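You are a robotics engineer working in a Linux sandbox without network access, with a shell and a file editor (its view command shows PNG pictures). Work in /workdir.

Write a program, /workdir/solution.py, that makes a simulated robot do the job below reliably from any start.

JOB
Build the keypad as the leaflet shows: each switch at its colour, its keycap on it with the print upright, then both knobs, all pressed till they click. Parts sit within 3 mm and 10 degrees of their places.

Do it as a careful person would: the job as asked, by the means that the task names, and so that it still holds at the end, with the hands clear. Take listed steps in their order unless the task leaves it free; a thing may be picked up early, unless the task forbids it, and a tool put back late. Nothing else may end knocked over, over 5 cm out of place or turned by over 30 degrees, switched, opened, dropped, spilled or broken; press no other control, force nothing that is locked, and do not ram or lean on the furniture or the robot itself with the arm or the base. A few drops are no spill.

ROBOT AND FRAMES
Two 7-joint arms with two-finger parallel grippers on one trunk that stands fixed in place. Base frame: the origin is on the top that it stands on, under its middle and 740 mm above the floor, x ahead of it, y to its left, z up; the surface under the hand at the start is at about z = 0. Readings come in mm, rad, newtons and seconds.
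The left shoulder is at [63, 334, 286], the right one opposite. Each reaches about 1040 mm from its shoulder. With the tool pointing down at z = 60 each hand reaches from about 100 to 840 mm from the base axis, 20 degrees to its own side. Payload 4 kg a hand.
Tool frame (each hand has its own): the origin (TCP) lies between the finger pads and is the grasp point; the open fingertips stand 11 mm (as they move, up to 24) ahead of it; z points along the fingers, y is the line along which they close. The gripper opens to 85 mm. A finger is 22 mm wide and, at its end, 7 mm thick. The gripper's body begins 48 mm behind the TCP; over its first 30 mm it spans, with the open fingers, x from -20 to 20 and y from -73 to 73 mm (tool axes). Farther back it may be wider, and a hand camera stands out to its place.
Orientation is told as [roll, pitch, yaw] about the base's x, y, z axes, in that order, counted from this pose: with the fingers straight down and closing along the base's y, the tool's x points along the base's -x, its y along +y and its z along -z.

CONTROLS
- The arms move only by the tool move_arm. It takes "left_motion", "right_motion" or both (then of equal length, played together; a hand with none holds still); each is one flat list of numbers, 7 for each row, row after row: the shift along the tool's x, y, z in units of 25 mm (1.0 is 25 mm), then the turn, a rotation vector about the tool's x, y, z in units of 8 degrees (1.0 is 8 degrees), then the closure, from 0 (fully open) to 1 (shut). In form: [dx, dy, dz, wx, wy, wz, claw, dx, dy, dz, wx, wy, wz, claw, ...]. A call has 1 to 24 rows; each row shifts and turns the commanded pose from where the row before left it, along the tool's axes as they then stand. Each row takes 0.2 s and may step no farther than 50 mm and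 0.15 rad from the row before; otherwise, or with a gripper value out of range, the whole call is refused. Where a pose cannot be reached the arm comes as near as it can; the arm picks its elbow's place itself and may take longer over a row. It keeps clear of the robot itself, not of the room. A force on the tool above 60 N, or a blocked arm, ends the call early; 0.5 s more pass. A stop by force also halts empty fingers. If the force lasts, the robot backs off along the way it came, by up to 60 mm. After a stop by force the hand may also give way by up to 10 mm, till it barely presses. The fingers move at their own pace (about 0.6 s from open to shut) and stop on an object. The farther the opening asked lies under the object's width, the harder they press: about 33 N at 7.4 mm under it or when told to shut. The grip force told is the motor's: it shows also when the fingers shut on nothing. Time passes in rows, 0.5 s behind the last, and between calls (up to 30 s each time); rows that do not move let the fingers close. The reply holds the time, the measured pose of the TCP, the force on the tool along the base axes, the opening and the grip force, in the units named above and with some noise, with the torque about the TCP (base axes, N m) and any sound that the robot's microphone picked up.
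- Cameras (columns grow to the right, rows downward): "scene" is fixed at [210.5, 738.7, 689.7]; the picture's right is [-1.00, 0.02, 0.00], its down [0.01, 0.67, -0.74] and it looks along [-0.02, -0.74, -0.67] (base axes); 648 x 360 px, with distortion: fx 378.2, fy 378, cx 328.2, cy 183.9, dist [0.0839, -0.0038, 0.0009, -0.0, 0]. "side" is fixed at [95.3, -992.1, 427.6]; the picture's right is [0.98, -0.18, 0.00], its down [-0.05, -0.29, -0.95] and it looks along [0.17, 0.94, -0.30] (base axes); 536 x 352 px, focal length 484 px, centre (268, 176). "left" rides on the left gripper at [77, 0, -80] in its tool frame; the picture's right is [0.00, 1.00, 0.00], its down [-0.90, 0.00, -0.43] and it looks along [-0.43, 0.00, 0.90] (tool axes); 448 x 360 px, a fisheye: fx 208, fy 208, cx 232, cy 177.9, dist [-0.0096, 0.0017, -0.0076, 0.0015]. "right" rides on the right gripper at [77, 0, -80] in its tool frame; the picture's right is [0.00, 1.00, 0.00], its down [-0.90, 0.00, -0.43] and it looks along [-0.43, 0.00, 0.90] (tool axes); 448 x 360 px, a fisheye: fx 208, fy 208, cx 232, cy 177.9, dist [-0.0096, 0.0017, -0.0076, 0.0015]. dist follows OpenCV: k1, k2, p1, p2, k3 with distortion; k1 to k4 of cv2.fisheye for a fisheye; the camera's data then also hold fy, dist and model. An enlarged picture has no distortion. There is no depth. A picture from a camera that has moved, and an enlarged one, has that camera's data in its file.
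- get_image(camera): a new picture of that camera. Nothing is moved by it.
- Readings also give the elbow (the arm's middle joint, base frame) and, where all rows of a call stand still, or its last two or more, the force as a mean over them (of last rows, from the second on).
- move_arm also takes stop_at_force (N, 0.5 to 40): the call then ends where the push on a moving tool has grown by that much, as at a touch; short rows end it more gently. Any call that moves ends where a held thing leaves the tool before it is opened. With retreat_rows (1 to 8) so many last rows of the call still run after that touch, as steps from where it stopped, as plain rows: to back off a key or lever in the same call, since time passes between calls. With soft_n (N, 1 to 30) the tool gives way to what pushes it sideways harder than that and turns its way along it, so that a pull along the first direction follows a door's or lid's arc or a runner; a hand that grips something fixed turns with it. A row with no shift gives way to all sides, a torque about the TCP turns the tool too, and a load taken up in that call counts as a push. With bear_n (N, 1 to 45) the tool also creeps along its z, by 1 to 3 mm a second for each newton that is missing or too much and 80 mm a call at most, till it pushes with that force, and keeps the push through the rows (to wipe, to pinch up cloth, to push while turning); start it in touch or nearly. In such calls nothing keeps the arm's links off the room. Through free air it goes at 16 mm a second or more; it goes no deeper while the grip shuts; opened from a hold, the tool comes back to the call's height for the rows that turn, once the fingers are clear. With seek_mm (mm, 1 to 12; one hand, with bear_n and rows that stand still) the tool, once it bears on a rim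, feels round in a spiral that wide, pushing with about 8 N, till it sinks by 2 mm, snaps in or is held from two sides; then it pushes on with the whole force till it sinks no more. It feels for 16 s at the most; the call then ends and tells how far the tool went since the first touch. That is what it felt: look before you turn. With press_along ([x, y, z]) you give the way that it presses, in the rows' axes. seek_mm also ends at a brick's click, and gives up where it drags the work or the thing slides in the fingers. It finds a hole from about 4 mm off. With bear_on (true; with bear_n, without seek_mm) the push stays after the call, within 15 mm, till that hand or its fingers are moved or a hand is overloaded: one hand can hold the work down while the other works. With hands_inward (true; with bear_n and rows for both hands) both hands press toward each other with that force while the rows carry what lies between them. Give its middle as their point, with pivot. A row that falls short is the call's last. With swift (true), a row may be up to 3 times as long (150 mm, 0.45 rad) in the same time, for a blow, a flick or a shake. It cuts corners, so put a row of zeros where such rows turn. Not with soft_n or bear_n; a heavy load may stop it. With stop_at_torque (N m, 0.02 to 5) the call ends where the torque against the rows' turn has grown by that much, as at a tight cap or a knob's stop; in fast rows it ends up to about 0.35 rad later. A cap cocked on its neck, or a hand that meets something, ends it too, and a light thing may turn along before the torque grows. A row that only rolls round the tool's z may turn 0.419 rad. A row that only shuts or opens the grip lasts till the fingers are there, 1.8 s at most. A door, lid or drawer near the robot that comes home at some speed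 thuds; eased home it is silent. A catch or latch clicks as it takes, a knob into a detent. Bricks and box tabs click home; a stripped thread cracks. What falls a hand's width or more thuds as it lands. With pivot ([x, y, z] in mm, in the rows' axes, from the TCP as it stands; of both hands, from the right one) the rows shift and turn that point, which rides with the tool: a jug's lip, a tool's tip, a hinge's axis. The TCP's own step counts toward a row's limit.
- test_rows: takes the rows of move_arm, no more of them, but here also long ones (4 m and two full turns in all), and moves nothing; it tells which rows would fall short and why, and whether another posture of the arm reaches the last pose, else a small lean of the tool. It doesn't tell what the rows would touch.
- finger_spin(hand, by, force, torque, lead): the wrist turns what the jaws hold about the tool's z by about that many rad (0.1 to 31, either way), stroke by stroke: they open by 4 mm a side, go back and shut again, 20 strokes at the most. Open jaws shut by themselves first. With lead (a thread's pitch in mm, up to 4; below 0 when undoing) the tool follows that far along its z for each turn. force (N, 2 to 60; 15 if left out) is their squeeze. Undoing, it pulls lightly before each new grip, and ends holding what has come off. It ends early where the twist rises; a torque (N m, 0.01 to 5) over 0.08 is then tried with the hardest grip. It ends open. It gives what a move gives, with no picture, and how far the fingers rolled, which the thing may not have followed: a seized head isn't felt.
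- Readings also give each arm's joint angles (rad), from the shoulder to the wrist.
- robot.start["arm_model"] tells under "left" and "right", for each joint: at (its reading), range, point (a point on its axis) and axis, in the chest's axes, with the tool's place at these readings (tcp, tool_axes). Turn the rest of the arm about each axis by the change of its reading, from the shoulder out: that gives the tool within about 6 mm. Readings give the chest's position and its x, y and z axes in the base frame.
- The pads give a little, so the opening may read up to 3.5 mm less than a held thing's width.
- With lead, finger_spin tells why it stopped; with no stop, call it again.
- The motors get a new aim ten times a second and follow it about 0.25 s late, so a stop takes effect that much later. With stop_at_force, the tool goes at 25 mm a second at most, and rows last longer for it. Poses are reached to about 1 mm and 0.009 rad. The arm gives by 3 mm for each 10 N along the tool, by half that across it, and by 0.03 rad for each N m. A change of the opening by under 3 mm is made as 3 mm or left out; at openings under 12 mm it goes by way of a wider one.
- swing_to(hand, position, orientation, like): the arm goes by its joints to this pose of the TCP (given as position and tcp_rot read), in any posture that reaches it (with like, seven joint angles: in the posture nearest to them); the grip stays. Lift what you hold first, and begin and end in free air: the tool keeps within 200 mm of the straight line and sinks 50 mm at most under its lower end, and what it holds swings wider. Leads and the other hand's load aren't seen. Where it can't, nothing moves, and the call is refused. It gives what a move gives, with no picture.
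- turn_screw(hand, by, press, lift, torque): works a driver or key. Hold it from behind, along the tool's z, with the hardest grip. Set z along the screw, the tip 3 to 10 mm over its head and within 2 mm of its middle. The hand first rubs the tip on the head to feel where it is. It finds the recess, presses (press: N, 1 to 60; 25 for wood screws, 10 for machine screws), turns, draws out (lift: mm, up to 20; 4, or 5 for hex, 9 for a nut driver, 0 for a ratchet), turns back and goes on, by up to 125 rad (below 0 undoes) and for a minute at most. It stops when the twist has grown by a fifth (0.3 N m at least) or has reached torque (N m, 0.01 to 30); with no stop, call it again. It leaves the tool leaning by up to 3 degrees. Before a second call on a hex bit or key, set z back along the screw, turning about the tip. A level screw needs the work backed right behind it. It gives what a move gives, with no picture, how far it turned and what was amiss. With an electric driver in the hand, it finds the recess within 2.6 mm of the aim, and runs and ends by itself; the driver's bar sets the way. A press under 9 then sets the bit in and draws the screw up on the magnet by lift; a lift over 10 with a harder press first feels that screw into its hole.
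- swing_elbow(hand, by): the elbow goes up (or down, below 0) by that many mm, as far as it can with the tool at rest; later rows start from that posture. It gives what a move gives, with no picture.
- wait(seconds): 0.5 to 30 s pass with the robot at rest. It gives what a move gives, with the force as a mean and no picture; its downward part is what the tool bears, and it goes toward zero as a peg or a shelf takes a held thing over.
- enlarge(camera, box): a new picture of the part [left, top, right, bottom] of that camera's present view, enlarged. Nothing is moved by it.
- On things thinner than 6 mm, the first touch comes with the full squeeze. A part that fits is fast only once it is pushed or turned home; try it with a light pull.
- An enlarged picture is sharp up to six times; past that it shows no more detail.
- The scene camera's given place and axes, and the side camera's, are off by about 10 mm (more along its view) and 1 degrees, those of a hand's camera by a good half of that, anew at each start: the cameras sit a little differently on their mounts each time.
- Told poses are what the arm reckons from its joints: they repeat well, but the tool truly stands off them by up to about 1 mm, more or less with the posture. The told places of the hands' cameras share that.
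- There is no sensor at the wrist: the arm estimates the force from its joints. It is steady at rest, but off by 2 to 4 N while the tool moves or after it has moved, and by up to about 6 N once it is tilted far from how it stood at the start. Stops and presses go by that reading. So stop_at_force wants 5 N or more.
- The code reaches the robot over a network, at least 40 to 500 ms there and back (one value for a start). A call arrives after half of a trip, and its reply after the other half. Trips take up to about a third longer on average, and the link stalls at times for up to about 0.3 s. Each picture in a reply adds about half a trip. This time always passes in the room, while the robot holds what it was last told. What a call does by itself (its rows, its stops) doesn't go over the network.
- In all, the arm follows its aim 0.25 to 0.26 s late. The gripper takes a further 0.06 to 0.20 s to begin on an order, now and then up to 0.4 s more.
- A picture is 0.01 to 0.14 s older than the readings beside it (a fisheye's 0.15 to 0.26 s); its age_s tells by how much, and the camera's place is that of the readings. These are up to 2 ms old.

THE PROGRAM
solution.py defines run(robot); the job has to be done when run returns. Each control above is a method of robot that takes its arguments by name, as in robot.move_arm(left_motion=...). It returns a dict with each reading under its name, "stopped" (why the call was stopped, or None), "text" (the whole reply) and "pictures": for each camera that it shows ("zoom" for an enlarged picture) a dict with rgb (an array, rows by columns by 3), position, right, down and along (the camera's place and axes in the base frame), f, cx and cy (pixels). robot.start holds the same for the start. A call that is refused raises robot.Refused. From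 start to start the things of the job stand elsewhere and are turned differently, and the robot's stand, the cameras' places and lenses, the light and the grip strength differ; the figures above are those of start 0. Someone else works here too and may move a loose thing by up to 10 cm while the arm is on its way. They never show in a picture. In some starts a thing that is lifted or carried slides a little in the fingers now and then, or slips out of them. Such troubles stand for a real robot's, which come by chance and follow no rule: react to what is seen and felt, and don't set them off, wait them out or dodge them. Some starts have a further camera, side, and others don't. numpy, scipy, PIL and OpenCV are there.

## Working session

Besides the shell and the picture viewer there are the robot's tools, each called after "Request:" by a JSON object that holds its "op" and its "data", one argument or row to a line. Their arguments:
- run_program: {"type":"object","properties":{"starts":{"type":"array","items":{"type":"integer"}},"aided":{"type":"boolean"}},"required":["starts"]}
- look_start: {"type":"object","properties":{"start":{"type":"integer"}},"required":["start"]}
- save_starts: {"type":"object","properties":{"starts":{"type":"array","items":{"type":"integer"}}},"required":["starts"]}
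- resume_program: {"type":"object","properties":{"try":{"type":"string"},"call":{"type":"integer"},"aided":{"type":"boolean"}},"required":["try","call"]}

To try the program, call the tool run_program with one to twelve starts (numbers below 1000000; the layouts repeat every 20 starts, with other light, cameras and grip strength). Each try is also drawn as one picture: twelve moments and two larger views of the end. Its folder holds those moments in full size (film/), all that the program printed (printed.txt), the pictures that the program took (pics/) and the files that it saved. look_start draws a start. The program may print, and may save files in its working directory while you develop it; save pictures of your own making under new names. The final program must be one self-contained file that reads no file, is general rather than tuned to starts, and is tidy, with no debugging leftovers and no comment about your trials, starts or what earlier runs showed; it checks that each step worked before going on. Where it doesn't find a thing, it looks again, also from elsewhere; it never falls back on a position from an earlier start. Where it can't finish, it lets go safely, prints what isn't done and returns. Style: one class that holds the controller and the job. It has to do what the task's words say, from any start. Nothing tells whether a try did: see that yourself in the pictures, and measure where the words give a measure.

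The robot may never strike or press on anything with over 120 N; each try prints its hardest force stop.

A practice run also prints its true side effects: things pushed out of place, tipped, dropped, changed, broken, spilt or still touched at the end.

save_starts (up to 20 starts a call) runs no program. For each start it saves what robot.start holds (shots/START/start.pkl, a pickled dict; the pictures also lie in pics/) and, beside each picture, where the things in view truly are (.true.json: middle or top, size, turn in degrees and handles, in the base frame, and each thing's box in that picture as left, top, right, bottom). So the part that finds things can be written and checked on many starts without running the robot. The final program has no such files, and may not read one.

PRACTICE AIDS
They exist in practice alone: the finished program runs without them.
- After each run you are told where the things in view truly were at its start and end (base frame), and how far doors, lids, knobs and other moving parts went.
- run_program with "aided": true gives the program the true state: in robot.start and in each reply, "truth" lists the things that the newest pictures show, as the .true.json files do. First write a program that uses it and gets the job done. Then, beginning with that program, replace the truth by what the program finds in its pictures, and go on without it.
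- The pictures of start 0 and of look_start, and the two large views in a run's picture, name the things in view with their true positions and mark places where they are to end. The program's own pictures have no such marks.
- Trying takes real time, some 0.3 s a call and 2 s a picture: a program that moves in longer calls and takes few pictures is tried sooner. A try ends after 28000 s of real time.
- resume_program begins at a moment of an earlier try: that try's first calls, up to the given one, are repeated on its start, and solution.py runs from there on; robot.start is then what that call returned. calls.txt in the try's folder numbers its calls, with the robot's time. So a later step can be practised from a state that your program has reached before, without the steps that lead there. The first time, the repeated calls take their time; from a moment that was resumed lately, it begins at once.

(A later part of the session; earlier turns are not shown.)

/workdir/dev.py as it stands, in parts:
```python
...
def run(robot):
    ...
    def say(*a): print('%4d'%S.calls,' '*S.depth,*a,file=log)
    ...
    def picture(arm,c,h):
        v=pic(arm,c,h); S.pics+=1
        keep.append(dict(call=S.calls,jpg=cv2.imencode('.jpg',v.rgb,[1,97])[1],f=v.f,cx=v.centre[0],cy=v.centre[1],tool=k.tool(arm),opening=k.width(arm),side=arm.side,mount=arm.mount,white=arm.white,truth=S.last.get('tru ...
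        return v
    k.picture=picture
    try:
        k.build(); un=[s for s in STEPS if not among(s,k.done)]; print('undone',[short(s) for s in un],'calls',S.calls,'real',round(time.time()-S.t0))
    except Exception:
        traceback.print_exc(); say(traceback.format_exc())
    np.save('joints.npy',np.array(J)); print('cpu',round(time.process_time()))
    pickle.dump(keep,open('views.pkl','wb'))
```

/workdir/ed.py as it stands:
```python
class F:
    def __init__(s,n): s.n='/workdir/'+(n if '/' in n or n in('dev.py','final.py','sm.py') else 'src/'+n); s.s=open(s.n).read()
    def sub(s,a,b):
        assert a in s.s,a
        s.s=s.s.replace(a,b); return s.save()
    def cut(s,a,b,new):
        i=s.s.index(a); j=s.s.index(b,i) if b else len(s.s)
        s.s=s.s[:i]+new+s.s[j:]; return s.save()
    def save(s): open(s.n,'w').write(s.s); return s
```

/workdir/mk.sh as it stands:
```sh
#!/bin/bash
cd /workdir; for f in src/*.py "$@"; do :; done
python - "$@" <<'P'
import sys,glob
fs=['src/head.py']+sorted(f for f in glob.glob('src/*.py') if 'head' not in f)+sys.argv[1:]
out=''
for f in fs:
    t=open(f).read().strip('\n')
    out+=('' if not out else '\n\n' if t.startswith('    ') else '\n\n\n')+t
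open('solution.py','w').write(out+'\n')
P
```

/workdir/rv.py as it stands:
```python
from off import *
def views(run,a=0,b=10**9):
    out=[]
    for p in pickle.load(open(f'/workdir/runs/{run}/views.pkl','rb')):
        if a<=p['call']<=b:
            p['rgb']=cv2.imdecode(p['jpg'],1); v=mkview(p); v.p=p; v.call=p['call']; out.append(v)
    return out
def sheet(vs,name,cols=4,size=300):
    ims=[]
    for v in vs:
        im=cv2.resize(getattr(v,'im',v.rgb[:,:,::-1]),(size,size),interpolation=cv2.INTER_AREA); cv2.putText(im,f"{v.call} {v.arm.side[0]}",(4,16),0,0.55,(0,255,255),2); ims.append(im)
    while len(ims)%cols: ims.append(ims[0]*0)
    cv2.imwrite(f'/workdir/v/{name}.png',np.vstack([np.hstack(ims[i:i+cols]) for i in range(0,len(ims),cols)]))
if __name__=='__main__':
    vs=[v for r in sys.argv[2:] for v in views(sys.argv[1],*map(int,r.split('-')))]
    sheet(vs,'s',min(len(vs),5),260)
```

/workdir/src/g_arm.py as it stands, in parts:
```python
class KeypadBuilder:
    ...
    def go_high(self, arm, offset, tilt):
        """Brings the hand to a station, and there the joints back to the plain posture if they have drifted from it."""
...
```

Request:
{"op": "run_program", "data": {
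  "starts": [1,2,3,5,6,7,9,10,12,13],
  "aided": true
}}

```text
start 1: the program ran to its end; ended at 23 s after 12 calls; force stops 0; side effects: none; picture: runs/014_start1/film.png
truly, at the start (base frame, mm): keypad case middle [133.0, 134.0, 18.0], turned -57.0 degrees; red key switch middle [425.0, 358.0, 9.0], turned -93.0 degrees; red keycap middle [360.0, -46.0, 10.0], turned 58.0 degrees; orange key switch middle [261.0, 275.0, 9.0], turned 110.0 degrees; orange keycap middle [293.0, 42.0, 11.0], turned -4.0 degrees; yellow key switch middle [261.0, 226.0, 9.0], turned -159.0 degrees; yellow keycap middle [328.0, 183.0, 5.0], turned 81.0 degrees; green key switch middle [190.0, 520.0, 9.0], turned -25.0 degrees; green keycap middle [283.0, -70.0, 10.0], turned -60.0 degrees; teal key switch middle [296.0, 302.0, 8.0], turned 34.0 degrees; teal keycap middle [293.0, 86.0, 11.0], turned -95.0 degrees; blue key switch middle [236.0, 402.0, 9.0], turned -6.0 degrees; blue keycap middle [443.0, -88.0, 5.0], turned 138.0 degrees; purple key switch middle [245.0, 477.0, 9.0], turned 142.0 degrees; purple keycap middle [194.0, -36.0, 5.0], turned -62.0 degrees; pink key switch middle [457.0, 555.0, 9.0], turned -165.0 degrees
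truly, at the end (base frame, mm): keypad case middle [133.0, 134.0, 18.0], turned -57.0 degrees; red key switch middle [425.0, 358.0, 9.0], turned -93.0 degrees; red keycap middle [360.0, -46.0, 10.0], turned 58.0 degrees; orange key switch middle [261.0, 275.0, 9.0], turned 110.0 degrees; orange keycap middle [293.0, 42.0, 11.0], turned -4.0 degrees; yellow key switch middle [261.0, 226.0, 9.0], turned -159.0 degrees; yellow keycap middle [328.0, 183.0, 5.0], turned 81.0 degrees; green key switch middle [190.0, 520.0, 9.0], turned -25.0 degrees; green keycap middle [283.0, -70.0, 10.0], turned -60.0 degrees; teal key switch middle [296.0, 302.0, 8.0], turned 34.0 degrees; teal keycap middle [293.0, 86.0, 11.0], turned -95.0 degrees; blue key switch middle [236.0, 402.0, 9.0], turned -6.0 degrees; blue keycap middle [443.0, -88.0, 5.0], turned 138.0 degrees; purple key switch middle [245.0, 477.0, 9.0], turned 142.0 degrees; purple keycap middle [194.0, -36.0, 5.0], turned -62.0 degrees; pink key switch middle [457.0, 555.0, 9.0], turned -165.0 degrees
Traceback (most recent call last):
  File "solution.py", line 1721, in run
    k.build(); un=[s for s in STEPS if not among(s,k.done)]; print('undone',[short(s) for s in un],'calls',S.calls,'real',round(time.time()-S.t0))
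    ~~~~~~~^^
  File "solution.py", line 1637, in build
    self.calibrate()
    ~~~~~~~~~~~~~~^^
  File "solution.py", line 1169, in calibrate
    views += [self.look(arm, apply(arm.aim, (0, side * 45, -8)), 65) for side in (-1, 1)]
              ~~~~~~~~~^^^^^^^^^^^^^^^^^^^^^^^^^^^^^^^^^^^^^^^^^^^^^
  File "solution.py", line 1153, in look
    return self.picture(arm, centre, lens["f"] * np.arctan(size / 2 / norm(local)))
           ~~~~~~~~~~~~^^^^^^^^^^^^^^^^^^^^^^^^^^^^^^^^^^^^^^^^^^^^^^^^^^^^^^^^^^^^
  File "solution.py", line 1716, in picture
    v=pic(arm,c,h); S.pics+=1
  File "solution.py", line 1145, in picture
    zoom = self.robot.enlarge(camera=arm.side, box=[*(centre - half).tolist(), *(centre + half).tolist()])
  File "solution.py", line 1671, in f
    for h in q0: q0[h]=r[h+'_joint angles']
                       ~^^^^^^^^^^^^^^^^^^^
KeyError: 'left_joint angles'
cpu 0

start 2: the program ran to its end; ended at 17 s after 11 calls; force stops 0; side effects: none; picture: runs/014_start2/film.png
truly, at the start (base frame, mm): keypad case middle [216.0, 222.0, 18.0], turned -71.0 degrees; red key switch middle [237.0, 430.0, 18.0], turned -103.0 degrees; red keycap middle [249.0, 7.0, 11.0], turned 60.0 degrees; orange key switch middle [136.0, 409.0, 9.0], turned 86.0 degrees; orange keycap middle [47.0, 117.0, 5.0], turned -92.0 degrees; yellow key switch middle [237.0, 354.0, 18.0], turned -90.0 degrees; yellow keycap middle [318.0, 223.0, 5.0], turned 73.0 degrees; green key switch middle [64.0, 410.0, 9.0], turned 162.0 degrees; green keycap middle [164.0, -113.0, 5.0], turned 165.0 degrees; teal key switch middle [113.0, 251.0, 9.0], turned 95.0 degrees; teal keycap middle [32.0, 161.0, 5.0], turned 30.0 degrees; blue key switch middle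 [292.0, 389.0, 8.0], turned -154.0 degrees; blue keycap middle [286.0, -61.0, 5.0], turned 111.0 degrees; purple key switch middle [150.0, 540.0, 9.0], turned 103.0 degrees; purple keycap middle [112.0, 4.0, 5.0], turned -113.0 degrees; pink key switch middle [300.0, 441.0, 9.0], turned 153.0 degrees
truly, at the end (base frame, mm): keypad case middle [216.0, 222.0, 18.0], turned -71.0 degrees; red key switch middle [237.0, 430.0, 18.0], turned -103.0 degrees; red keycap middle [249.0, 7.0, 11.0], turned 60.0 degrees; orange key switch middle [136.0, 409.0, 9.0], turned 86.0 degrees; orange keycap middle [47.0, 117.0, 5.0], turned -92.0 degrees; yellow key switch middle [237.0, 354.0, 18.0], turned -90.0 degrees; yellow keycap middle [318.0, 223.0, 5.0], turned 73.0 degrees; green key switch middle [64.0, 410.0, 9.0], turned 162.0 degrees; green keycap middle [164.0, -113.0, 5.0], turned 165.0 degrees; teal key switch middle [113.0, 251.0, 9.0], turned 95.0 degrees; teal keycap middle [32.0, 161.0, 5.0], turned 30.0 degrees; blue key switch middle [292.0, 389.0, 8.0], turned -154.0 degrees; blue keycap middle [286.0, -61.0, 5.0], turned 111.0 degrees; purple key switch middle [150.0, 540.0, 9.0], turned 103.0 degrees; purple keycap middle [112.0, 4.0, 5.0], turned -113.0 degrees; pink key switch middle [300.0, 441.0, 9.0], turned 153.0 degrees
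Traceback (most recent call last):
  File "solution.py", line 1721, in run
    k.build(); un=[s for s in STEPS if not among(s,k.done)]; print('undone',[short(s) for s in un],'calls',S.calls,'real',round(time.time()-S.t0))
    ~~~~~~~^^
  File "solution.py", line 1637, in build
    self.calibrate()
    ~~~~~~~~~~~~~~^^
  File "solution.py", line 1169, in calibrate
    views += [self.look(arm, apply(arm.aim, (0, side * 45, -8)), 65) for side in (-1, 1)]
              ~~~~~~~~~^^^^^^^^^^^^^^^^^^^^^^^^^^^^^^^^^^^^^^^^^^^^^
  File "solution.py", line 1153, in look
    return self.picture(arm, centre, lens["f"] * np.arctan(size / 2 / norm(local)))
           ~~~~~~~~~~~~^^^^^^^^^^^^^^^^^^^^^^^^^^^^^^^^^^^^^^^^^^^^^^^^^^^^^^^^^^^^
  File "solution.py", line 1716, in picture
    v=pic(arm,c,h); S.pics+=1
  File "solution.py", line 1145, in picture
    zoom = self.robot.enlarge(camera=arm.side, box=[*(centre - half).tolist(), *(centre + half).tolist()])
  File "solution.py", line 1671, in f
    for h in q0: q0[h]=r[h+'_joint angles']
                       ~^^^^^^^^^^^^^^^^^^^
KeyError: 'left_joint angles'
cpu 0

start 3: the program ran to its end; ended at 19 s after 12 calls; force stops 0; side effects: none; picture: runs/014_start3/film.png
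truly, at the start (base frame, mm): keypad case middle [236.0, 84.0, 18.0], turned 143.0 degrees; red key switch middle [351.0, 334.0, 14.0], turned -44.0 degrees; red keycap middle [479.0, -85.0, 5.0], turned -86.0 degrees; orange key switch middle [170.0, 194.0, 9.0], turned 84.0 degrees; orange keycap middle [113.0, -71.0, 5.0], turned -177.0 degrees; yellow key switch middle [435.0, 211.0, 8.0], turned 158.0 degrees; yellow keycap middle [341.0, -36.0, 9.0], turned -103.0 degrees; green key switch middle [231.0, 337.0, 9.0], turned -29.0 degrees; green keycap middle [220.0, -238.0, 5.0], turned -140.0 degrees; teal key switch middle [256.0, 251.0, 9.0], turned -123.0 degrees; teal keycap middle [293.0, -64.0, 11.0], turned -95.0 degrees; blue key switch middle [352.0, 260.0, 13.0], turned 85.0 degrees; blue keycap middle [365.0, -258.0, 5.0], turned -130.0 degrees; purple key switch middle [157.0, 293.0, 9.0], turned 77.0 degrees; purple keycap middle [293.0, -152.0, 11.0], turned -2.0 degrees; pink key switch middle [393.0, 387.0, 9.0], turned -107.0 degrees
truly, at the end (base frame, mm): keypad case middle [236.0, 84.0, 18.0], turned 143.0 degrees; red key switch middle [351.0, 334.0, 14.0], turned -44.0 degrees; red keycap middle [479.0, -85.0, 5.0], turned -86.0 degrees; orange key switch middle [170.0, 194.0, 9.0], turned 84.0 degrees; orange keycap middle [113.0, -71.0, 5.0], turned -177.0 degrees; yellow key switch middle [435.0, 211.0, 8.0], turned 158.0 degrees; yellow keycap middle [341.0, -36.0, 9.0], turned -103.0 degrees; green key switch middle [231.0, 337.0, 9.0], turned -29.0 degrees; green keycap middle [220.0, -238.0, 5.0], turned -140.0 degrees; teal key switch middle [256.0, 251.0, 9.0], turned -123.0 degrees; teal keycap middle [293.0, -64.0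, 11.0], turned -95.0 degrees; blue key switch middle [352.0, 260.0, 13.0], turned 85.0 degrees; blue keycap middle [365.0, -258.0, 5.0], turned -130.0 degrees; purple key switch middle [157.0, 293.0, 9.0], turned 77.0 degrees; purple keycap middle [293.0, -152.0, 11.0], turned -2.0 degrees; pink key switch middle [393.0, 387.0, 9.0], turned -107.0 degrees
Traceback (most recent call last):
  File "solution.py", line 1721, in run
    k.build(); un=[s for s in STEPS if not among(s,k.done)]; print('undone',[short(s) for s in un],'calls',S.calls,'real',round(time.time()-S.t0))
    ~~~~~~~^^
  File "solution.py", line 1637, in build
    self.calibrate()
    ~~~~~~~~~~~~~~^^
  File "solution.py", line 1169, in calibrate
    views += [self.look(arm, apply(arm.aim, (0, side * 45, -8)), 65) for side in (-1, 1)]
              ~~~~~~~~~^^^^^^^^^^^^^^^^^^^^^^^^^^^^^^^^^^^^^^^^^^^^^
  File "solution.py", line 1153, in look
    return self.picture(arm, centre, lens["f"] * np.arctan(size / 2 / norm(local)))
           ~~~~~~~~~~~~^^^^^^^^^^^^^^^^^^^^^^^^^^^^^^^^^^^^^^^^^^^^^^^^^^^^^^^^^^^^
  File "solution.py", line 1716, in picture
    v=pic(arm,c,h); S.pics+=1
  File "solution.py", line 1145, in picture
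    zoom = self.robot.enlarge(camera=arm.side, box=[*(centre - half).tolist(), *(centre + half).tolist()])
  File "solution.py", line 1671, in f
    for h in q0: q0[h]=r[h+'_joint angles']
                       ~^^^^^^^^^^^^^^^^^^^
KeyError: 'left_joint angles'
cpu 0

start 5: the program ran to its end; ended at 22 s after 13 calls; force stops 0; side effects: none; picture: runs/014_start5/film.png
truly, at the start (base frame, mm): keypad case middle [482.0, -4.0, 18.0], turned 6.0 degrees; red key switch middle [266.0, 53.0, 18.0], turned 8.0 degrees; red keycap middle [753.0, 42.0, 11.0], turned -2.0 degrees; orange key switch middle [271.0, -102.0, 9.0], turned 128.0 degrees; orange keycap middle [550.0, -163.0, 5.0], turned 63.0 degrees; yellow key switch middle [353.0, 65.0, 18.0], turned 8.0 degrees; yellow keycap middle [595.0, -46.0, 5.0], turned -127.0 degrees; green key switch middle [100.0, 25.0, 9.0], turned -158.0 degrees; green keycap middle [789.0, -34.0, 8.0], turned -123.0 degrees; teal key switch middle [407.0, -117.0, 9.0], turned -103.0 degrees; teal keycap middle [482.0, -150.0, 5.0], turned -93.0 degrees; blue key switch middle [317.0, 41.0, 12.0], turned -161.0 degrees; blue keycap middle [797.0, 38.0, 11.0], turned -1.0 degrees; purple key switch middle [381.0, -165.0, 9.0], turned 40.0 degrees; purple keycap middle [612.0, -182.0, 5.0], turned -112.0 degrees; pink key switch middle [206.0, 62.0, 13.0], turned 156.0 degrees
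truly, at the end (base frame, mm): keypad case middle [482.0, -4.0, 18.0], turned 6.0 degrees; red key switch middle [266.0, 53.0, 18.0], turned 8.0 degrees; red keycap middle [753.0, 42.0, 11.0], turned -2.0 degrees; orange key switch middle [271.0, -102.0, 9.0], turned 128.0 degrees; orange keycap middle [550.0, -163.0, 5.0], turned 63.0 degrees; yellow key switch middle [353.0, 65.0, 18.0], turned 8.0 degrees; yellow keycap middle [595.0, -46.0, 5.0], turned -127.0 degrees; green key switch middle [100.0, 25.0, 9.0], turned -158.0 degrees; green keycap middle [789.0, -34.0, 8.0], turned -123.0 degrees; teal key switch middle [407.0, -117.0, 9.0], turned -103.0 degrees; teal keycap middle [482.0, -150.0, 5.0], turned -93.0 degrees; blue key switch middle [317.0, 41.0, 12.0], turned -161.0 degrees; blue keycap middle [797.0, 38.0, 11.0], turned -1.0 degrees; purple key switch middle [381.0, -165.0, 9.0], turned 40.0 degrees; purple keycap middle [612.0, -182.0, 5.0], turned -112.0 degrees; pink key switch middle [206.0, 62.0, 13.0], turned 156.0 degrees
Traceback (most recent call last):
  File "solution.py", line 1721, in run
    k.build(); un=[s for s in STEPS if not among(s,k.done)]; print('undone',[short(s) for s in un],'calls',S.calls,'real',round(time.time()-S.t0))
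    ~~~~~~~^^
  File "solution.py", line 1637, in build
    self.calibrate()
    ~~~~~~~~~~~~~~^^
  File "solution.py", line 1169, in calibrate
    views += [self.look(arm, apply(arm.aim, (0, side * 45, -8)), 65) for side in (-1, 1)]
              ~~~~~~~~~^^^^^^^^^^^^^^^^^^^^^^^^^^^^^^^^^^^^^^^^^^^^^
  File "solution.py", line 1153, in look
    return self.picture(arm, centre, lens["f"] * np.arctan(size / 2 / norm(local)))
           ~~~~~~~~~~~~^^^^^^^^^^^^^^^^^^^^^^^^^^^^^^^^^^^^^^^^^^^^^^^^^^^^^^^^^^^^
  File "solution.py", line 1716, in picture
    v=pic(arm,c,h); S.pics+=1
  File "solution.py", line 1145, in picture
    zoom = self.robot.enlarge(camera=arm.side, box=[*(centre - half).tolist(), *(centre + half).tolist()])
  File "solution.py", line 1671, in f
    for h in q0: q0[h]=r[h+'_joint angles']
                       ~^^^^^^^^^^^^^^^^^^^
KeyError: 'left_joint angles'
cpu 0

start 6: the program ran to its end; ended at 25 s after 13 calls; force stops 0; side effects: none; picture: runs/014_start6/film.png
truly, at the start (base frame, mm): keypad case middle [303.0, 122.0, 18.0], turned 174.0 degrees; red key switch middle [393.0, 229.0, 9.0], turned -95.0 degrees; red keycap middle [337.0, -102.0, 11.0], turned -87.0 degrees; orange key switch middle [174.0, 328.0, 9.0], turned 23.0 degrees; orange keycap middle [216.0, 34.0, 5.0], turned 33.0 degrees; yellow key switch middle [386.0, 274.0, 9.0], turned -175.0 degrees; yellow keycap middle [425.0, -3.0, 5.0], turned -54.0 degrees; green key switch middle [131.0, 335.0, 9.0], turned 94.0 degrees; green keycap middle [158.0, -154.0, 5.0], turned -24.0 degrees; teal key switch middle [169.0, 166.0, 9.0], turned 110.0 degrees; teal keycap middle [169.0, 44.0, 5.0], turned 7.0 degrees; blue key switch middle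 [316.0, 298.0, 13.0], turned 111.0 degrees; blue keycap middle [277.0, -228.0, 5.0], turned -180.0 degrees; purple key switch middle [195.0, 277.0, 9.0], turned -46.0 degrees; purple keycap middle [269.0, -109.0, 10.0], turned 103.0 degrees; pink key switch middle [373.0, 441.0, 9.0], turned 27.0 degrees
truly, at the end (base frame, mm): keypad case middle [303.0, 122.0, 18.0], turned 174.0 degrees; red key switch middle [393.0, 229.0, 9.0], turned -95.0 degrees; red keycap middle [337.0, -102.0, 11.0], turned -87.0 degrees; orange key switch middle [174.0, 328.0, 9.0], turned 23.0 degrees; orange keycap middle [216.0, 34.0, 5.0], turned 33.0 degrees; yellow key switch middle [386.0, 274.0, 9.0], turned -175.0 degrees; yellow keycap middle [425.0, -3.0, 5.0], turned -54.0 degrees; green key switch middle [131.0, 335.0, 9.0], turned 94.0 degrees; green keycap middle [158.0, -154.0, 5.0], turned -24.0 degrees; teal key switch middle [169.0, 166.0, 9.0], turned 110.0 degrees; teal keycap middle [169.0, 44.0, 5.0], turned 7.0 degrees; blue key switch middle [316.0, 298.0, 13.0], turned 111.0 degrees; blue keycap middle [277.0, -228.0, 5.0], turned -180.0 degrees; purple key switch middle [195.0, 277.0, 9.0], turned -46.0 degrees; purple keycap middle [269.0, -109.0, 10.0], turned 103.0 degrees; pink key switch middle [373.0, 441.0, 9.0], turned 27.0 degrees
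Traceback (most recent call last):
  File "solution.py", line 1721, in run
    k.build(); un=[s for s in STEPS if not among(s,k.done)]; print('undone',[short(s) for s in un],'calls',S.calls,'real',round(time.time()-S.t0))
    ~~~~~~~^^
  File "solution.py", line 1637, in build
    self.calibrate()
    ~~~~~~~~~~~~~~^^
  File "solution.py", line 1169, in calibrate
    views += [self.look(arm, apply(arm.aim, (0, side * 45, -8)), 65) for side in (-1, 1)]
              ~~~~~~~~~^^^^^^^^^^^^^^^^^^^^^^^^^^^^^^^^^^^^^^^^^^^^^
  File "solution.py", line 1153, in look
    return self.picture(arm, centre, lens["f"] * np.arctan(size / 2 / norm(local)))
           ~~~~~~~~~~~~^^^^^^^^^^^^^^^^^^^^^^^^^^^^^^^^^^^^^^^^^^^^^^^^^^^^^^^^^^^^
  File "solution.py", line 1716, in picture
    v=pic(arm,c,h); S.pics+=1
  File "solution.py", line 1145, in picture
    zoom = self.robot.enlarge(camera=arm.side, box=[*(centre - half).tolist(), *(centre + half).tolist()])
  File "solution.py", line 1671, in f
    for h in q0: q0[h]=r[h+'_joint angles']
                       ~^^^^^^^^^^^^^^^^^^^
KeyError: 'left_joint angles'
cpu 1

start 7: the program ran to its end; ended at 21 s after 12 calls; force stops 0; side effects: none; picture: runs/014_start7/film.png
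truly, at the start (base frame, mm): keypad case middle [301.0, 189.0, 18.0], turned 12.0 degrees; red key switch middle [425.0, 334.0, 9.0], turned -65.0 degrees; red keycap middle [337.0, -2.0, 11.0], turned -87.0 degrees; orange key switch middle [142.0, 354.0, 9.0], turned -5.0 degrees; orange keycap middle [293.0, 42.0, 11.0], turned -4.0 degrees; yellow key switch middle [436.0, 404.0, 9.0], turned -55.0 degrees; yellow keycap middle [350.0, 94.0, 11.0], turned -49.0 degrees; green key switch middle [174.0, 525.0, 9.0], turned -40.0 degrees; green keycap middle [162.0, -106.0, 5.0], turned 86.0 degrees; teal key switch middle [285.0, 288.0, 9.0], turned 73.0 degrees; teal keycap middle [293.0, 86.0, 11.0], turned -95.0 degrees; blue key switch middle [337.0, 398.0, 18.0], turned -90.0 degrees; blue keycap middle [292.0, -118.0, 5.0], turned -151.0 degrees; purple key switch middle [216.0, 349.0, 9.0], turned 124.0 degrees; purple keycap middle [302.0, -11.0, 11.0], turned 93.0 degrees; pink key switch middle [432.0, 474.0, 9.0], turned 32.0 degrees
truly, at the end (base frame, mm): keypad case middle [301.0, 189.0, 18.0], turned 12.0 degrees; red key switch middle [425.0, 334.0, 9.0], turned -65.0 degrees; red keycap middle [337.0, -2.0, 11.0], turned -87.0 degrees; orange key switch middle [142.0, 354.0, 9.0], turned -5.0 degrees; orange keycap middle [293.0, 42.0, 11.0], turned -4.0 degrees; yellow key switch middle [436.0, 404.0, 9.0], turned -55.0 degrees; yellow keycap middle [350.0, 94.0, 11.0], turned -49.0 degrees; green key switch middle [174.0, 525.0, 9.0], turned -40.0 degrees; green keycap middle [162.0, -106.0, 5.0], turned 86.0 degrees; teal key switch middle [285.0, 288.0, 9.0], turned 73.0 degrees; teal keycap middle [293.0, 86.0, 11.0], turned -95.0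 degrees; blue key switch middle [337.0, 398.0, 18.0], turned -90.0 degrees; blue keycap middle [292.0, -118.0, 5.0], turned -151.0 degrees; purple key switch middle [216.0, 349.0, 9.0], turned 124.0 degrees; purple keycap middle [302.0, -11.0, 11.0], turned 93.0 degrees; pink key switch middle [432.0, 474.0, 9.0], turned 32.0 degrees
Traceback (most recent call last):
  File "solution.py", line 1721, in run
    k.build(); un=[s for s in STEPS if not among(s,k.done)]; print('undone',[short(s) for s in un],'calls',S.calls,'real',round(time.time()-S.t0))
    ~~~~~~~^^
  File "solution.py", line 1637, in build
    self.calibrate()
    ~~~~~~~~~~~~~~^^
  File "solution.py", line 1169, in calibrate
    views += [self.look(arm, apply(arm.aim, (0, side * 45, -8)), 65) for side in (-1, 1)]
              ~~~~~~~~~^^^^^^^^^^^^^^^^^^^^^^^^^^^^^^^^^^^^^^^^^^^^^
  File "solution.py", line 1153, in look
    return self.picture(arm, centre, lens["f"] * np.arctan(size / 2 / norm(local)))
           ~~~~~~~~~~~~^^^^^^^^^^^^^^^^^^^^^^^^^^^^^^^^^^^^^^^^^^^^^^^^^^^^^^^^^^^^
  File "solution.py", line 1716, in picture
    v=pic(arm,c,h); S.pics+=1
  File "solution.py", line 1145, in picture
    zoom = self.robot.enlarge(camera=arm.side, box=[*(centre - half).tolist(), *(centre + half).tolist()])
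  File "solution.py", line 1671, in f
    for h in q0: q0[h]=r[h+'_joint angles']
                       ~^^^^^^^^^^^^^^^^^^^
KeyError: 'left_joint angles'
cpu 0

start 9: the program ran to its end; ended at 21 s after 12 calls; force stops 0; side effects: none; picture: runs/014_start9/film.png
truly, at the start (base frame, mm): keypad case middle [164.0, 165.0, 18.0], turned 88.0 degrees; red key switch middle [442.0, 305.0, 9.0], turned -9.0 degrees; red keycap middle [344.0, -16.0, 11.0], turned -94.0 degrees; orange key switch middle [293.0, 298.0, 18.0], turned -90.0 degrees; orange keycap middle [306.0, 33.0, 11.0], turned -11.0 degrees; yellow key switch middle [260.0, 152.0, 9.0], turned 37.0 degrees; yellow keycap middle [355.0, 71.0, 11.0], turned -91.0 degrees; green key switch middle [398.0, 303.0, 9.0], turned 138.0 degrees; green keycap middle [279.0, -78.0, 9.0], turned -8.0 degrees; teal key switch middle [314.0, 182.0, 9.0], turned 165.0 degrees; teal keycap middle [162.0, 21.0, 5.0], turned -38.0 degrees; blue key switch middle [337.0, 298.0, 18.0], turned -90.0 degrees; blue keycap middle [279.0, -231.0, 5.0], turned -28.0 degrees; purple key switch middle [128.0, 273.0, 9.0], turned 7.0 degrees; purple keycap middle [207.0, -66.0, 5.0], turned -125.0 degrees; pink key switch middle [423.0, 431.0, 9.0], turned 95.0 degrees
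truly, at the end (base frame, mm): keypad case middle [164.0, 165.0, 18.0], turned 88.0 degrees; red key switch middle [442.0, 305.0, 9.0], turned -9.0 degrees; red keycap middle [344.0, -16.0, 11.0], turned -94.0 degrees; orange key switch middle [293.0, 298.0, 18.0], turned -90.0 degrees; orange keycap middle [306.0, 33.0, 11.0], turned -11.0 degrees; yellow key switch middle [260.0, 152.0, 9.0], turned 37.0 degrees; yellow keycap middle [355.0, 71.0, 11.0], turned -91.0 degrees; green key switch middle [398.0, 303.0, 9.0], turned 138.0 degrees; green keycap middle [279.0, -78.0, 9.0], turned -8.0 degrees; teal key switch middle [314.0, 182.0, 9.0], turned 165.0 degrees; teal keycap middle [162.0, 21.0, 5.0], turned -38.0 degrees; blue key switch middle [337.0, 298.0, 18.0], turned -90.0 degrees; blue keycap middle [279.0, -231.0, 5.0], turned -28.0 degrees; purple key switch middle [128.0, 273.0, 9.0], turned 7.0 degrees; purple keycap middle [207.0, -66.0, 5.0], turned -125.0 degrees; pink key switch middle [423.0, 431.0, 9.0], turned 95.0 degrees
Traceback (most recent call last):
  File "solution.py", line 1721, in run
    k.build(); un=[s for s in STEPS if not among(s,k.done)]; print('undone',[short(s) for s in un],'calls',S.calls,'real',round(time.time()-S.t0))
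    ~~~~~~~^^
  File "solution.py", line 1637, in build
    self.calibrate()
    ~~~~~~~~~~~~~~^^
  File "solution.py", line 1169, in calibrate
    views += [self.look(arm, apply(arm.aim, (0, side * 45, -8)), 65) for side in (-1, 1)]
              ~~~~~~~~~^^^^^^^^^^^^^^^^^^^^^^^^^^^^^^^^^^^^^^^^^^^^^
  File "solution.py", line 1153, in look
    return self.picture(arm, centre, lens["f"] * np.arctan(size / 2 / norm(local)))
           ~~~~~~~~~~~~^^^^^^^^^^^^^^^^^^^^^^^^^^^^^^^^^^^^^^^^^^^^^^^^^^^^^^^^^^^^
  File "solution.py", line 1716, in picture
    v=pic(arm,c,h); S.pics+=1
  File "solution.py", line 1145, in picture
    zoom = self.robot.enlarge(camera=arm.side, box=[*(centre - half).tolist(), *(centre + half).tolist()])
  File "solution.py", line 1671, in f
    for h in q0: q0[h]=r[h+'_joint angles']
                       ~^^^^^^^^^^^^^^^^^^^
KeyError: 'left_joint angles'
cpu 0

start 10: the program ran to its end; ended at 22 s after 12 calls; force stops 0; side effects: none; picture: runs/014_start10/film.png
truly, at the start (base frame, mm): keypad case middle [130.0, 92.0, 18.0], turned -172.0 degrees; red key switch middle [394.0, 251.0, 9.0], turned -80.0 degrees; red keycap middle [287.0, -102.0, 11.0], turned -87.0 degrees; orange key switch middle [186.0, 283.0, 8.0], turned 79.0 degrees; orange keycap middle [97.0, -25.0, 5.0], turned -96.0 degrees; yellow key switch middle [281.0, 138.0, 9.0], turned -124.0 degrees; yellow keycap middle [286.0, 98.0, 5.0], turned -95.0 degrees; green key switch middle [189.0, 431.0, 9.0], turned 55.0 degrees; green keycap middle [175.0, -107.0, 5.0], turned 2.0 degrees; teal key switch middle [244.0, 204.0, 9.0], turned 108.0 degrees; teal keycap middle [289.0, 42.0, 5.0], turned -38.0 degrees; blue key switch middle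 [367.0, 337.0, 9.0], turned 105.0 degrees; blue keycap middle [282.0, -162.0, 11.0], turned 156.0 degrees; purple key switch middle [243.0, 342.0, 18.0], turned -90.0 degrees; purple keycap middle [243.0, -102.0, 11.0], turned -2.0 degrees; pink key switch middle [392.0, 428.0, 9.0], turned 170.0 degrees
truly, at the end (base frame, mm): keypad case middle [130.0, 92.0, 18.0], turned -172.0 degrees; red key switch middle [394.0, 251.0, 9.0], turned -80.0 degrees; red keycap middle [287.0, -102.0, 11.0], turned -87.0 degrees; orange key switch middle [186.0, 283.0, 8.0], turned 79.0 degrees; orange keycap middle [97.0, -25.0, 5.0], turned -96.0 degrees; yellow key switch middle [281.0, 138.0, 9.0], turned -124.0 degrees; yellow keycap middle [286.0, 98.0, 5.0], turned -95.0 degrees; green key switch middle [189.0, 431.0, 9.0], turned 55.0 degrees; green keycap middle [175.0, -107.0, 5.0], turned 2.0 degrees; teal key switch middle [244.0, 204.0, 9.0], turned 108.0 degrees; teal keycap middle [289.0, 42.0, 5.0], turned -38.0 degrees; blue key switch middle [367.0, 337.0, 9.0], turned 105.0 degrees; blue keycap middle [282.0, -162.0, 11.0], turned 156.0 degrees; purple key switch middle [243.0, 342.0, 18.0], turned -90.0 degrees; purple keycap middle [243.0, -102.0, 11.0], turned -2.0 degrees; pink key switch middle [392.0, 428.0, 9.0], turned 170.0 degrees
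Traceback (most recent call last):
  File "solution.py", line 1721, in run
    k.build(); un=[s for s in STEPS if not among(s,k.done)]; print('undone',[short(s) for s in un],'calls',S.calls,'real',round(time.time()-S.t0))
    ~~~~~~~^^
  File "solution.py", line 1637, in build
    self.calibrate()
    ~~~~~~~~~~~~~~^^
  File "solution.py", line 1169, in calibrate
    views += [self.look(arm, apply(arm.aim, (0, side * 45, -8)), 65) for side in (-1, 1)]
              ~~~~~~~~~^^^^^^^^^^^^^^^^^^^^^^^^^^^^^^^^^^^^^^^^^^^^^
  File "solution.py", line 1153, in look
    return self.picture(arm, centre, lens["f"] * np.arctan(size / 2 / norm(local)))
           ~~~~~~~~~~~~^^^^^^^^^^^^^^^^^^^^^^^^^^^^^^^^^^^^^^^^^^^^^^^^^^^^^^^^^^^^
  File "solution.py", line 1716, in picture
    v=pic(arm,c,h); S.pics+=1
  File "solution.py", line 1145, in picture
    zoom = self.robot.enlarge(camera=arm.side, box=[*(centre - half).tolist(), *(centre + half).tolist()])
  File "solution.py", line 1671, in f
    for h in q0: q0[h]=r[h+'_joint angles']
                       ~^^^^^^^^^^^^^^^^^^^
KeyError: 'left_joint angles'
cpu 0

start 12: the program ran to its end; ended at 21 s after 13 calls; force stops 0; side effects: none; picture: runs/014_start12/film.png
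truly, at the start (base frame, mm): keypad case middle [150.0, 112.0, 18.0], turned 174.0 degrees; red key switch middle [287.0, 342.0, 18.0], turned -90.0 degrees; red keycap middle [314.0, -126.0, 11.0], turned -72.0 degrees; orange key switch middle [189.0, 309.0, 9.0], turned -5.0 degrees; orange keycap middle [277.0, 44.0, 5.0], turned 108.0 degrees; yellow key switch middle [311.0, 174.0, 9.0], turned -40.0 degrees; yellow keycap middle [307.0, -32.0, 11.0], turned -147.0 degrees; green key switch middle [187.0, 394.0, 8.0], turned -62.0 degrees; green keycap middle [90.0, -53.0, 5.0], turned -153.0 degrees; teal key switch middle [193.0, 205.0, 9.0], turned -27.0 degrees; teal keycap middle [94.0, -13.0, 5.0], turned 131.0 degrees; blue key switch middle [320.0, 267.0, 8.0], turned 79.0 degrees; blue keycap middle [329.0, -196.0, 9.0], turned 13.0 degrees; purple key switch middle [266.0, 324.0, 12.0], turned 163.0 degrees; purple keycap middle [150.0, -49.0, 5.0], turned -123.0 degrees; pink key switch middle [397.0, 339.0, 9.0], turned -147.0 degrees
truly, at the end (base frame, mm): keypad case middle [150.0, 112.0, 18.0], turned 174.0 degrees; red key switch middle [287.0, 342.0, 18.0], turned -90.0 degrees; red keycap middle [314.0, -126.0, 11.0], turned -72.0 degrees; orange key switch middle [189.0, 309.0, 9.0], turned -5.0 degrees; orange keycap middle [277.0, 44.0, 5.0], turned 108.0 degrees; yellow key switch middle [311.0, 174.0, 9.0], turned -40.0 degrees; yellow keycap middle [307.0, -32.0, 11.0], turned -147.0 degrees; green key switch middle [187.0, 394.0, 8.0], turned -62.0 degrees; green keycap middle [90.0, -53.0, 5.0], turned -153.0 degrees; teal key switch middle [193.0, 205.0, 9.0], turned -27.0 degrees; teal keycap middle [94.0, -13.0, 5.0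], turned 131.0 degrees; blue key switch middle [320.0, 267.0, 8.0], turned 79.0 degrees; blue keycap middle [329.0, -196.0, 9.0], turned 13.0 degrees; purple key switch middle [266.0, 324.0, 12.0], turned 163.0 degrees; purple keycap middle [150.0, -49.0, 5.0], turned -123.0 degrees; pink key switch middle [397.0, 339.0, 9.0], turned -147.0 degrees
Traceback (most recent call last):
  File "solution.py", line 1721, in run
    k.build(); un=[s for s in STEPS if not among(s,k.done)]; print('undone',[short(s) for s in un],'calls',S.calls,'real',round(time.time()-S.t0))
    ~~~~~~~^^
  File "solution.py", line 1637, in build
    self.calibrate()
    ~~~~~~~~~~~~~~^^
  File "solution.py", line 1169, in calibrate
    views += [self.look(arm, apply(arm.aim, (0, side * 45, -8)), 65) for side in (-1, 1)]
              ~~~~~~~~~^^^^^^^^^^^^^^^^^^^^^^^^^^^^^^^^^^^^^^^^^^^^^
  File "solution.py", line 1153, in look
    return self.picture(arm, centre, lens["f"] * np.arctan(size / 2 / norm(local)))
           ~~~~~~~~~~~~^^^^^^^^^^^^^^^^^^^^^^^^^^^^^^^^^^^^^^^^^^^^^^^^^^^^^^^^^^^^
  File "solution.py", line 1716, in picture
    v=pic(arm,c,h); S.pics+=1
  File "solution.py", line 1145, in picture
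    zoom = self.robot.enlarge(camera=arm.side, box=[*(centre - half).tolist(), *(centre + half).tolist()])
  File "solution.py", line 1671, in f
    for h in q0: q0[h]=r[h+'_joint angles']
                       ~^^^^^^^^^^^^^^^^^^^
KeyError: 'left_joint angles'
cpu 0

start 13: the program ran to its end; ended at 21 s after 12 calls; force stops 0; side effects: none; picture: runs/014_start13/film.png
truly, at the start (base frame, mm): keypad case middle [172.0, 60.0, 18.0], turned 168.0 degrees; red key switch middle [338.0, 226.0, 18.0], turned -91.0 degrees; red keycap middle [439.0, -165.0, 5.0], turned -51.0 degrees; orange key switch middle [293.0, 169.0, 18.0], turned -124.0 degrees; orange keycap middle [227.0, -123.0, 5.0], turned -86.0 degrees; yellow key switch middle [350.0, 117.0, 13.0], turned -104.0 degrees; yellow keycap middle [403.0, -91.0, 5.0], turned 49.0 degrees; green key switch middle [122.0, 277.0, 9.0], turned -152.0 degrees; green keycap middle [128.0, -118.0, 5.0], turned 99.0 degrees; teal key switch middle [179.0, 152.0, 9.0], turned 171.0 degrees; teal keycap middle [190.0, -67.0, 5.0], turned -154.0 degrees; blue key switch middle [417.0, 138.0, 9.0], turned 107.0 degrees; blue keycap middle [419.0, -215.0, 5.0], turned 75.0 degrees; purple key switch middle [294.0, 226.0, 18.0], turned -91.0 degrees; purple keycap middle [293.0, -152.0, 11.0], turned -2.0 degrees; pink key switch middle [282.0, 363.0, 9.0], turned -175.0 degrees
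truly, at the end (base frame, mm): keypad case middle [172.0, 60.0, 18.0], turned 168.0 degrees; red key switch middle [338.0, 226.0, 18.0], turned -91.0 degrees; red keycap middle [439.0, -165.0, 5.0], turned -51.0 degrees; orange key switch middle [293.0, 169.0, 18.0], turned -124.0 degrees; orange keycap middle [227.0, -123.0, 5.0], turned -86.0 degrees; yellow key switch middle [350.0, 117.0, 13.0], turned -104.0 degrees; yellow keycap middle [403.0, -91.0, 5.0], turned 49.0 degrees; green key switch middle [122.0, 277.0, 9.0], turned -152.0 degrees; green keycap middle [128.0, -118.0, 5.0], turned 99.0 degrees; teal key switch middle [179.0, 152.0, 9.0], turned 171.0 degrees; teal keycap middle [190.0, -67.0, 5.0], turned -154.0 degrees; blue key switch middle [417.0, 138.0, 9.0], turned 107.0 degrees; blue keycap middle [419.0, -215.0, 5.0], turned 75.0 degrees; purple key switch middle [294.0, 226.0, 18.0], turned -91.0 degrees; purple keycap middle [293.0, -152.0, 11.0], turned -2.0 degrees; pink key switch middle [282.0, 363.0, 9.0], turned -175.0 degrees
Traceback (most recent call last):
  File "solution.py", line 1721, in run
    k.build(); un=[s for s in STEPS if not among(s,k.done)]; print('undone',[short(s) for s in un],'calls',S.calls,'real',round(time.time()-S.t0))
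    ~~~~~~~^^
  File "solution.py", line 1637, in build
    self.calibrate()
    ~~~~~~~~~~~~~~^^
  File "solution.py", line 1169, in calibrate
    views += [self.look(arm, apply(arm.aim, (0, side * 45, -8)), 65) for side in (-1, 1)]
              ~~~~~~~~~^^^^^^^^^^^^^^^^^^^^^^^^^^^^^^^^^^^^^^^^^^^^^
  File "solution.py", line 1153, in look
    return self.picture(arm, centre, lens["f"] * np.arctan(size / 2 / norm(local)))
           ~~~~~~~~~~~~^^^^^^^^^^^^^^^^^^^^^^^^^^^^^^^^^^^^^^^^^^^^^^^^^^^^^^^^^^^^
  File "solution.py", line 1716, in picture
    v=pic(arm,c,h); S.pics+=1
  File "solution.py", line 1145, in picture
    zoom = self.robot.enlarge(camera=arm.side, box=[*(centre - half).tolist(), *(centre + half).tolist()])
  File "solution.py", line 1671, in f
    for h in q0: q0[h]=r[h+'_joint angles']
                       ~^^^^^^^^^^^^^^^^^^^
KeyError: 'left_joint angles'
cpu 0
```

```bash
cd /workdir && python - <<'P'
from ed import F
F('dev.py').sub("for h in q0: q0[h]=r[h+'_joint angles']","for h in q0: q0[h]=r.get(h+'_joint angles',q0[h])").sub("traceback.print_exc(); say(traceback.format_exc())","print(traceback.format_exc()[-260:]); say(traceback.format_exc())")
P
./mk.sh dev.py
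```

```text
(no output)
```

Request:
{"op": "run_program", "data": {
  "starts": [12],
  "aided": true
}}

```text
start 12: the program ran to its end; ended at 1526 s after 1336 calls; force stops 0; side effects: none; picture: runs/015_start12/film.png
truly, at the start (base frame, mm): keypad case middle [150.0, 112.0, 18.0], turned 174.0 degrees; red key switch middle [287.0, 342.0, 18.0], turned -90.0 degrees; red keycap middle [314.0, -126.0, 11.0], turned -72.0 degrees; orange key switch middle [189.0, 309.0, 9.0], turned -5.0 degrees; orange keycap middle [277.0, 44.0, 5.0], turned 108.0 degrees; yellow key switch middle [311.0, 174.0, 9.0], turned -40.0 degrees; yellow keycap middle [307.0, -32.0, 11.0], turned -147.0 degrees; green key switch middle [187.0, 394.0, 8.0], turned -62.0 degrees; green keycap middle [90.0, -53.0, 5.0], turned -153.0 degrees; teal key switch middle [193.0, 205.0, 9.0], turned -27.0 degrees; teal keycap middle [94.0, -13.0, 5.0], turned 131.0 degrees; blue key switch middle [320.0, 267.0, 8.0], turned 79.0 degrees; blue keycap middle [329.0, -196.0, 9.0], turned 13.0 degrees; purple key switch middle [266.0, 324.0, 12.0], turned 163.0 degrees; purple keycap middle [150.0, -49.0, 5.0], turned -123.0 degrees; pink key switch middle [397.0, 339.0, 9.0], turned -147.0 degrees
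truly, at the end (base frame, mm): keypad case middle [149.0, 110.0, 18.0], turned 173.0 degrees; red key switch middle [199.0, 78.0, 23.0], turned -97.0 degrees; red keycap middle [199.0, 78.0, 33.0], turned 173.0 degrees; orange key switch middle [177.0, 81.0, 23.0], turned -7.0 degrees; orange keycap middle [177.0, 81.0, 33.0], turned 173.0 degrees; yellow key switch middle [155.0, 84.0, 23.0], turned -7.0 degrees; yellow keycap middle [155.0, 84.0, 33.0], turned 173.0 degrees; green key switch middle [134.0, 87.0, 23.0], turned -7.0 degrees; green keycap middle [134.0, 87.0, 33.0], turned 173.0 degrees; teal key switch middle [205.0, 126.0, 23.0], turned -7.0 degrees; teal keycap middle [205.0, 126.0, 33.0], turned 173.0 degrees; blue key switch middle [183.0, 129.0, 23.0], turned -97.0 degrees; blue keycap middle [183.0, 129.0, 33.0], turned 173.0 degrees; purple key switch middle [161.0, 131.0, 23.0], turned -7.0 degrees; purple keycap middle [161.0, 131.0, 33.0], turned 173.0 degrees; pink key switch middle [140.0, 134.0, 23.0], turned 83.0 degrees
undone [] calls 1336 real 1345
cpu 244
```

```bash
cd /workdir && python sm.py runs/015_start12; grep " SW " runs/015_start12/log.txt | cut -c1-170 | head -12; grep -c " SW " runs/015_start12/log.txt; grep "~" runs/015_start12/log.txt | sed 's/.*(row [0-9]*: //' | cut -c1-34 | sort | uniq -c | sort -rn | head -5
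```

```text
== runs/015_start12 short 6 undone [] calls 1336 real 1345
cpu 244
   plain: Rd2.0 Rd1.8 Rd0.8 Rd0.7 Rd1.1 Rd0.8 Rd1.3 Rd0.9 Rd0.8*40
   145 orange-switch  i R IN! P i R d0.9 *25
   250 green-switch  i R30 P i R36 d1.9 *25
   344 blue-switch  i R60 T! i L60 T! i L30 T! i L30 T! i L60 T! i R15 T! i R60 T! i R60 T! i L60 T! i R60 T! i R60 T! i R T! i L60 T! i L15 P i R36 d0.8 *25
   707 purple-switch  i R15 P i R36 d0.9 *25
   766 pink-switch  i L T! i L P i R d1.9 *25
   960 green-keycap  i i L15 P i R d2.0 *25
   1031 teal-keycap  i L30 P i R d1.7 *25
   1098 blue-keycap  i R30 P i R d1.1 *40
   1164 purple-keycap  i L P i R d-0.5 *25
   5  SW swing_to right [-0.2 -0.  -0.6  1.7 -0.1  1.7 -0.4] -> [ 0.2 -0.  -0.2  1.7 -0.1  1.7 -0.4] [43.0, -338.9, 706.1] None
  12  SW swing_to left [ 0.4  0.2 -0.4  1.5 -0.1  1.7 -0.8] -> [ 0.6  0.1 -0.2  1.5 -0.2  1.7 -0.8] [109.8, 302.1, 702.9] None
 367   SW swing_to right [-1.5  0.7 -2.   1.7  0.6  1.8 -0.5] -> [-0.4 -0.1 -0.   1.7  0.   1.5  0.4] [38.2, -326.3, 706.0] None
 462   SW swing_to left [ 0.8 -0.2  1.1  1.7  0.1  1.5  0.2] -> [-0.3 -0.1  0.1  1.7 -0.   1.5  0.4] [38.9, 329.1, 705.8] None
 531   SW swing_to right [ 0.1 -0.1  0.5  1.7  0.   1.5  0.3] -> [-0.3 -0.1  0.   1.7 -0.   1.5  0.4] [34.9, -325.8, 706.0] None
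 553   SW swing_to left [ 0.7 -0.1  1.   1.7  0.1  1.5  0.2] -> [-0.3 -0.1  0.1  1.7  0.   1.5  0.4] [35.1, 328.0, 705.9] None
 589   SW swing_to right [-1.5  0.7 -2.1  1.7  0.6  1.8 -0.6] -> [-0.4 -0.1 -0.   1.7  0.   1.5  0.4] [37.1, -326.2, 706.1] None
 976   SW swing_to right [ 0.1 -0.1  0.5  1.7  0.   1.5  0.4] -> [-0.4 -0.1  0.   1.7 -0.   1.5  0.4] [39.1, -328.2, 706.0] None
1043   SW swing_to right [-1.7  0.4 -1.9  1.7  0.4  1.6 -0.1] -> [-0.4 -0.1 -0.   1.7 -0.   1.5  0.4] [37.9, -325.9, 705.8] None
1203   SW swing_to left [-1.4 -0.1 -0.9  1.7 -0.   1.5  0.5] -> [-0.5 -0.1 -0.1  1.7 -0.   1.5  0.4] [37.9, 323.9, 705.9] None
10
      5 the arm would meet the other arm; 
      1 joint 4 at its end (1 is at the sh
```

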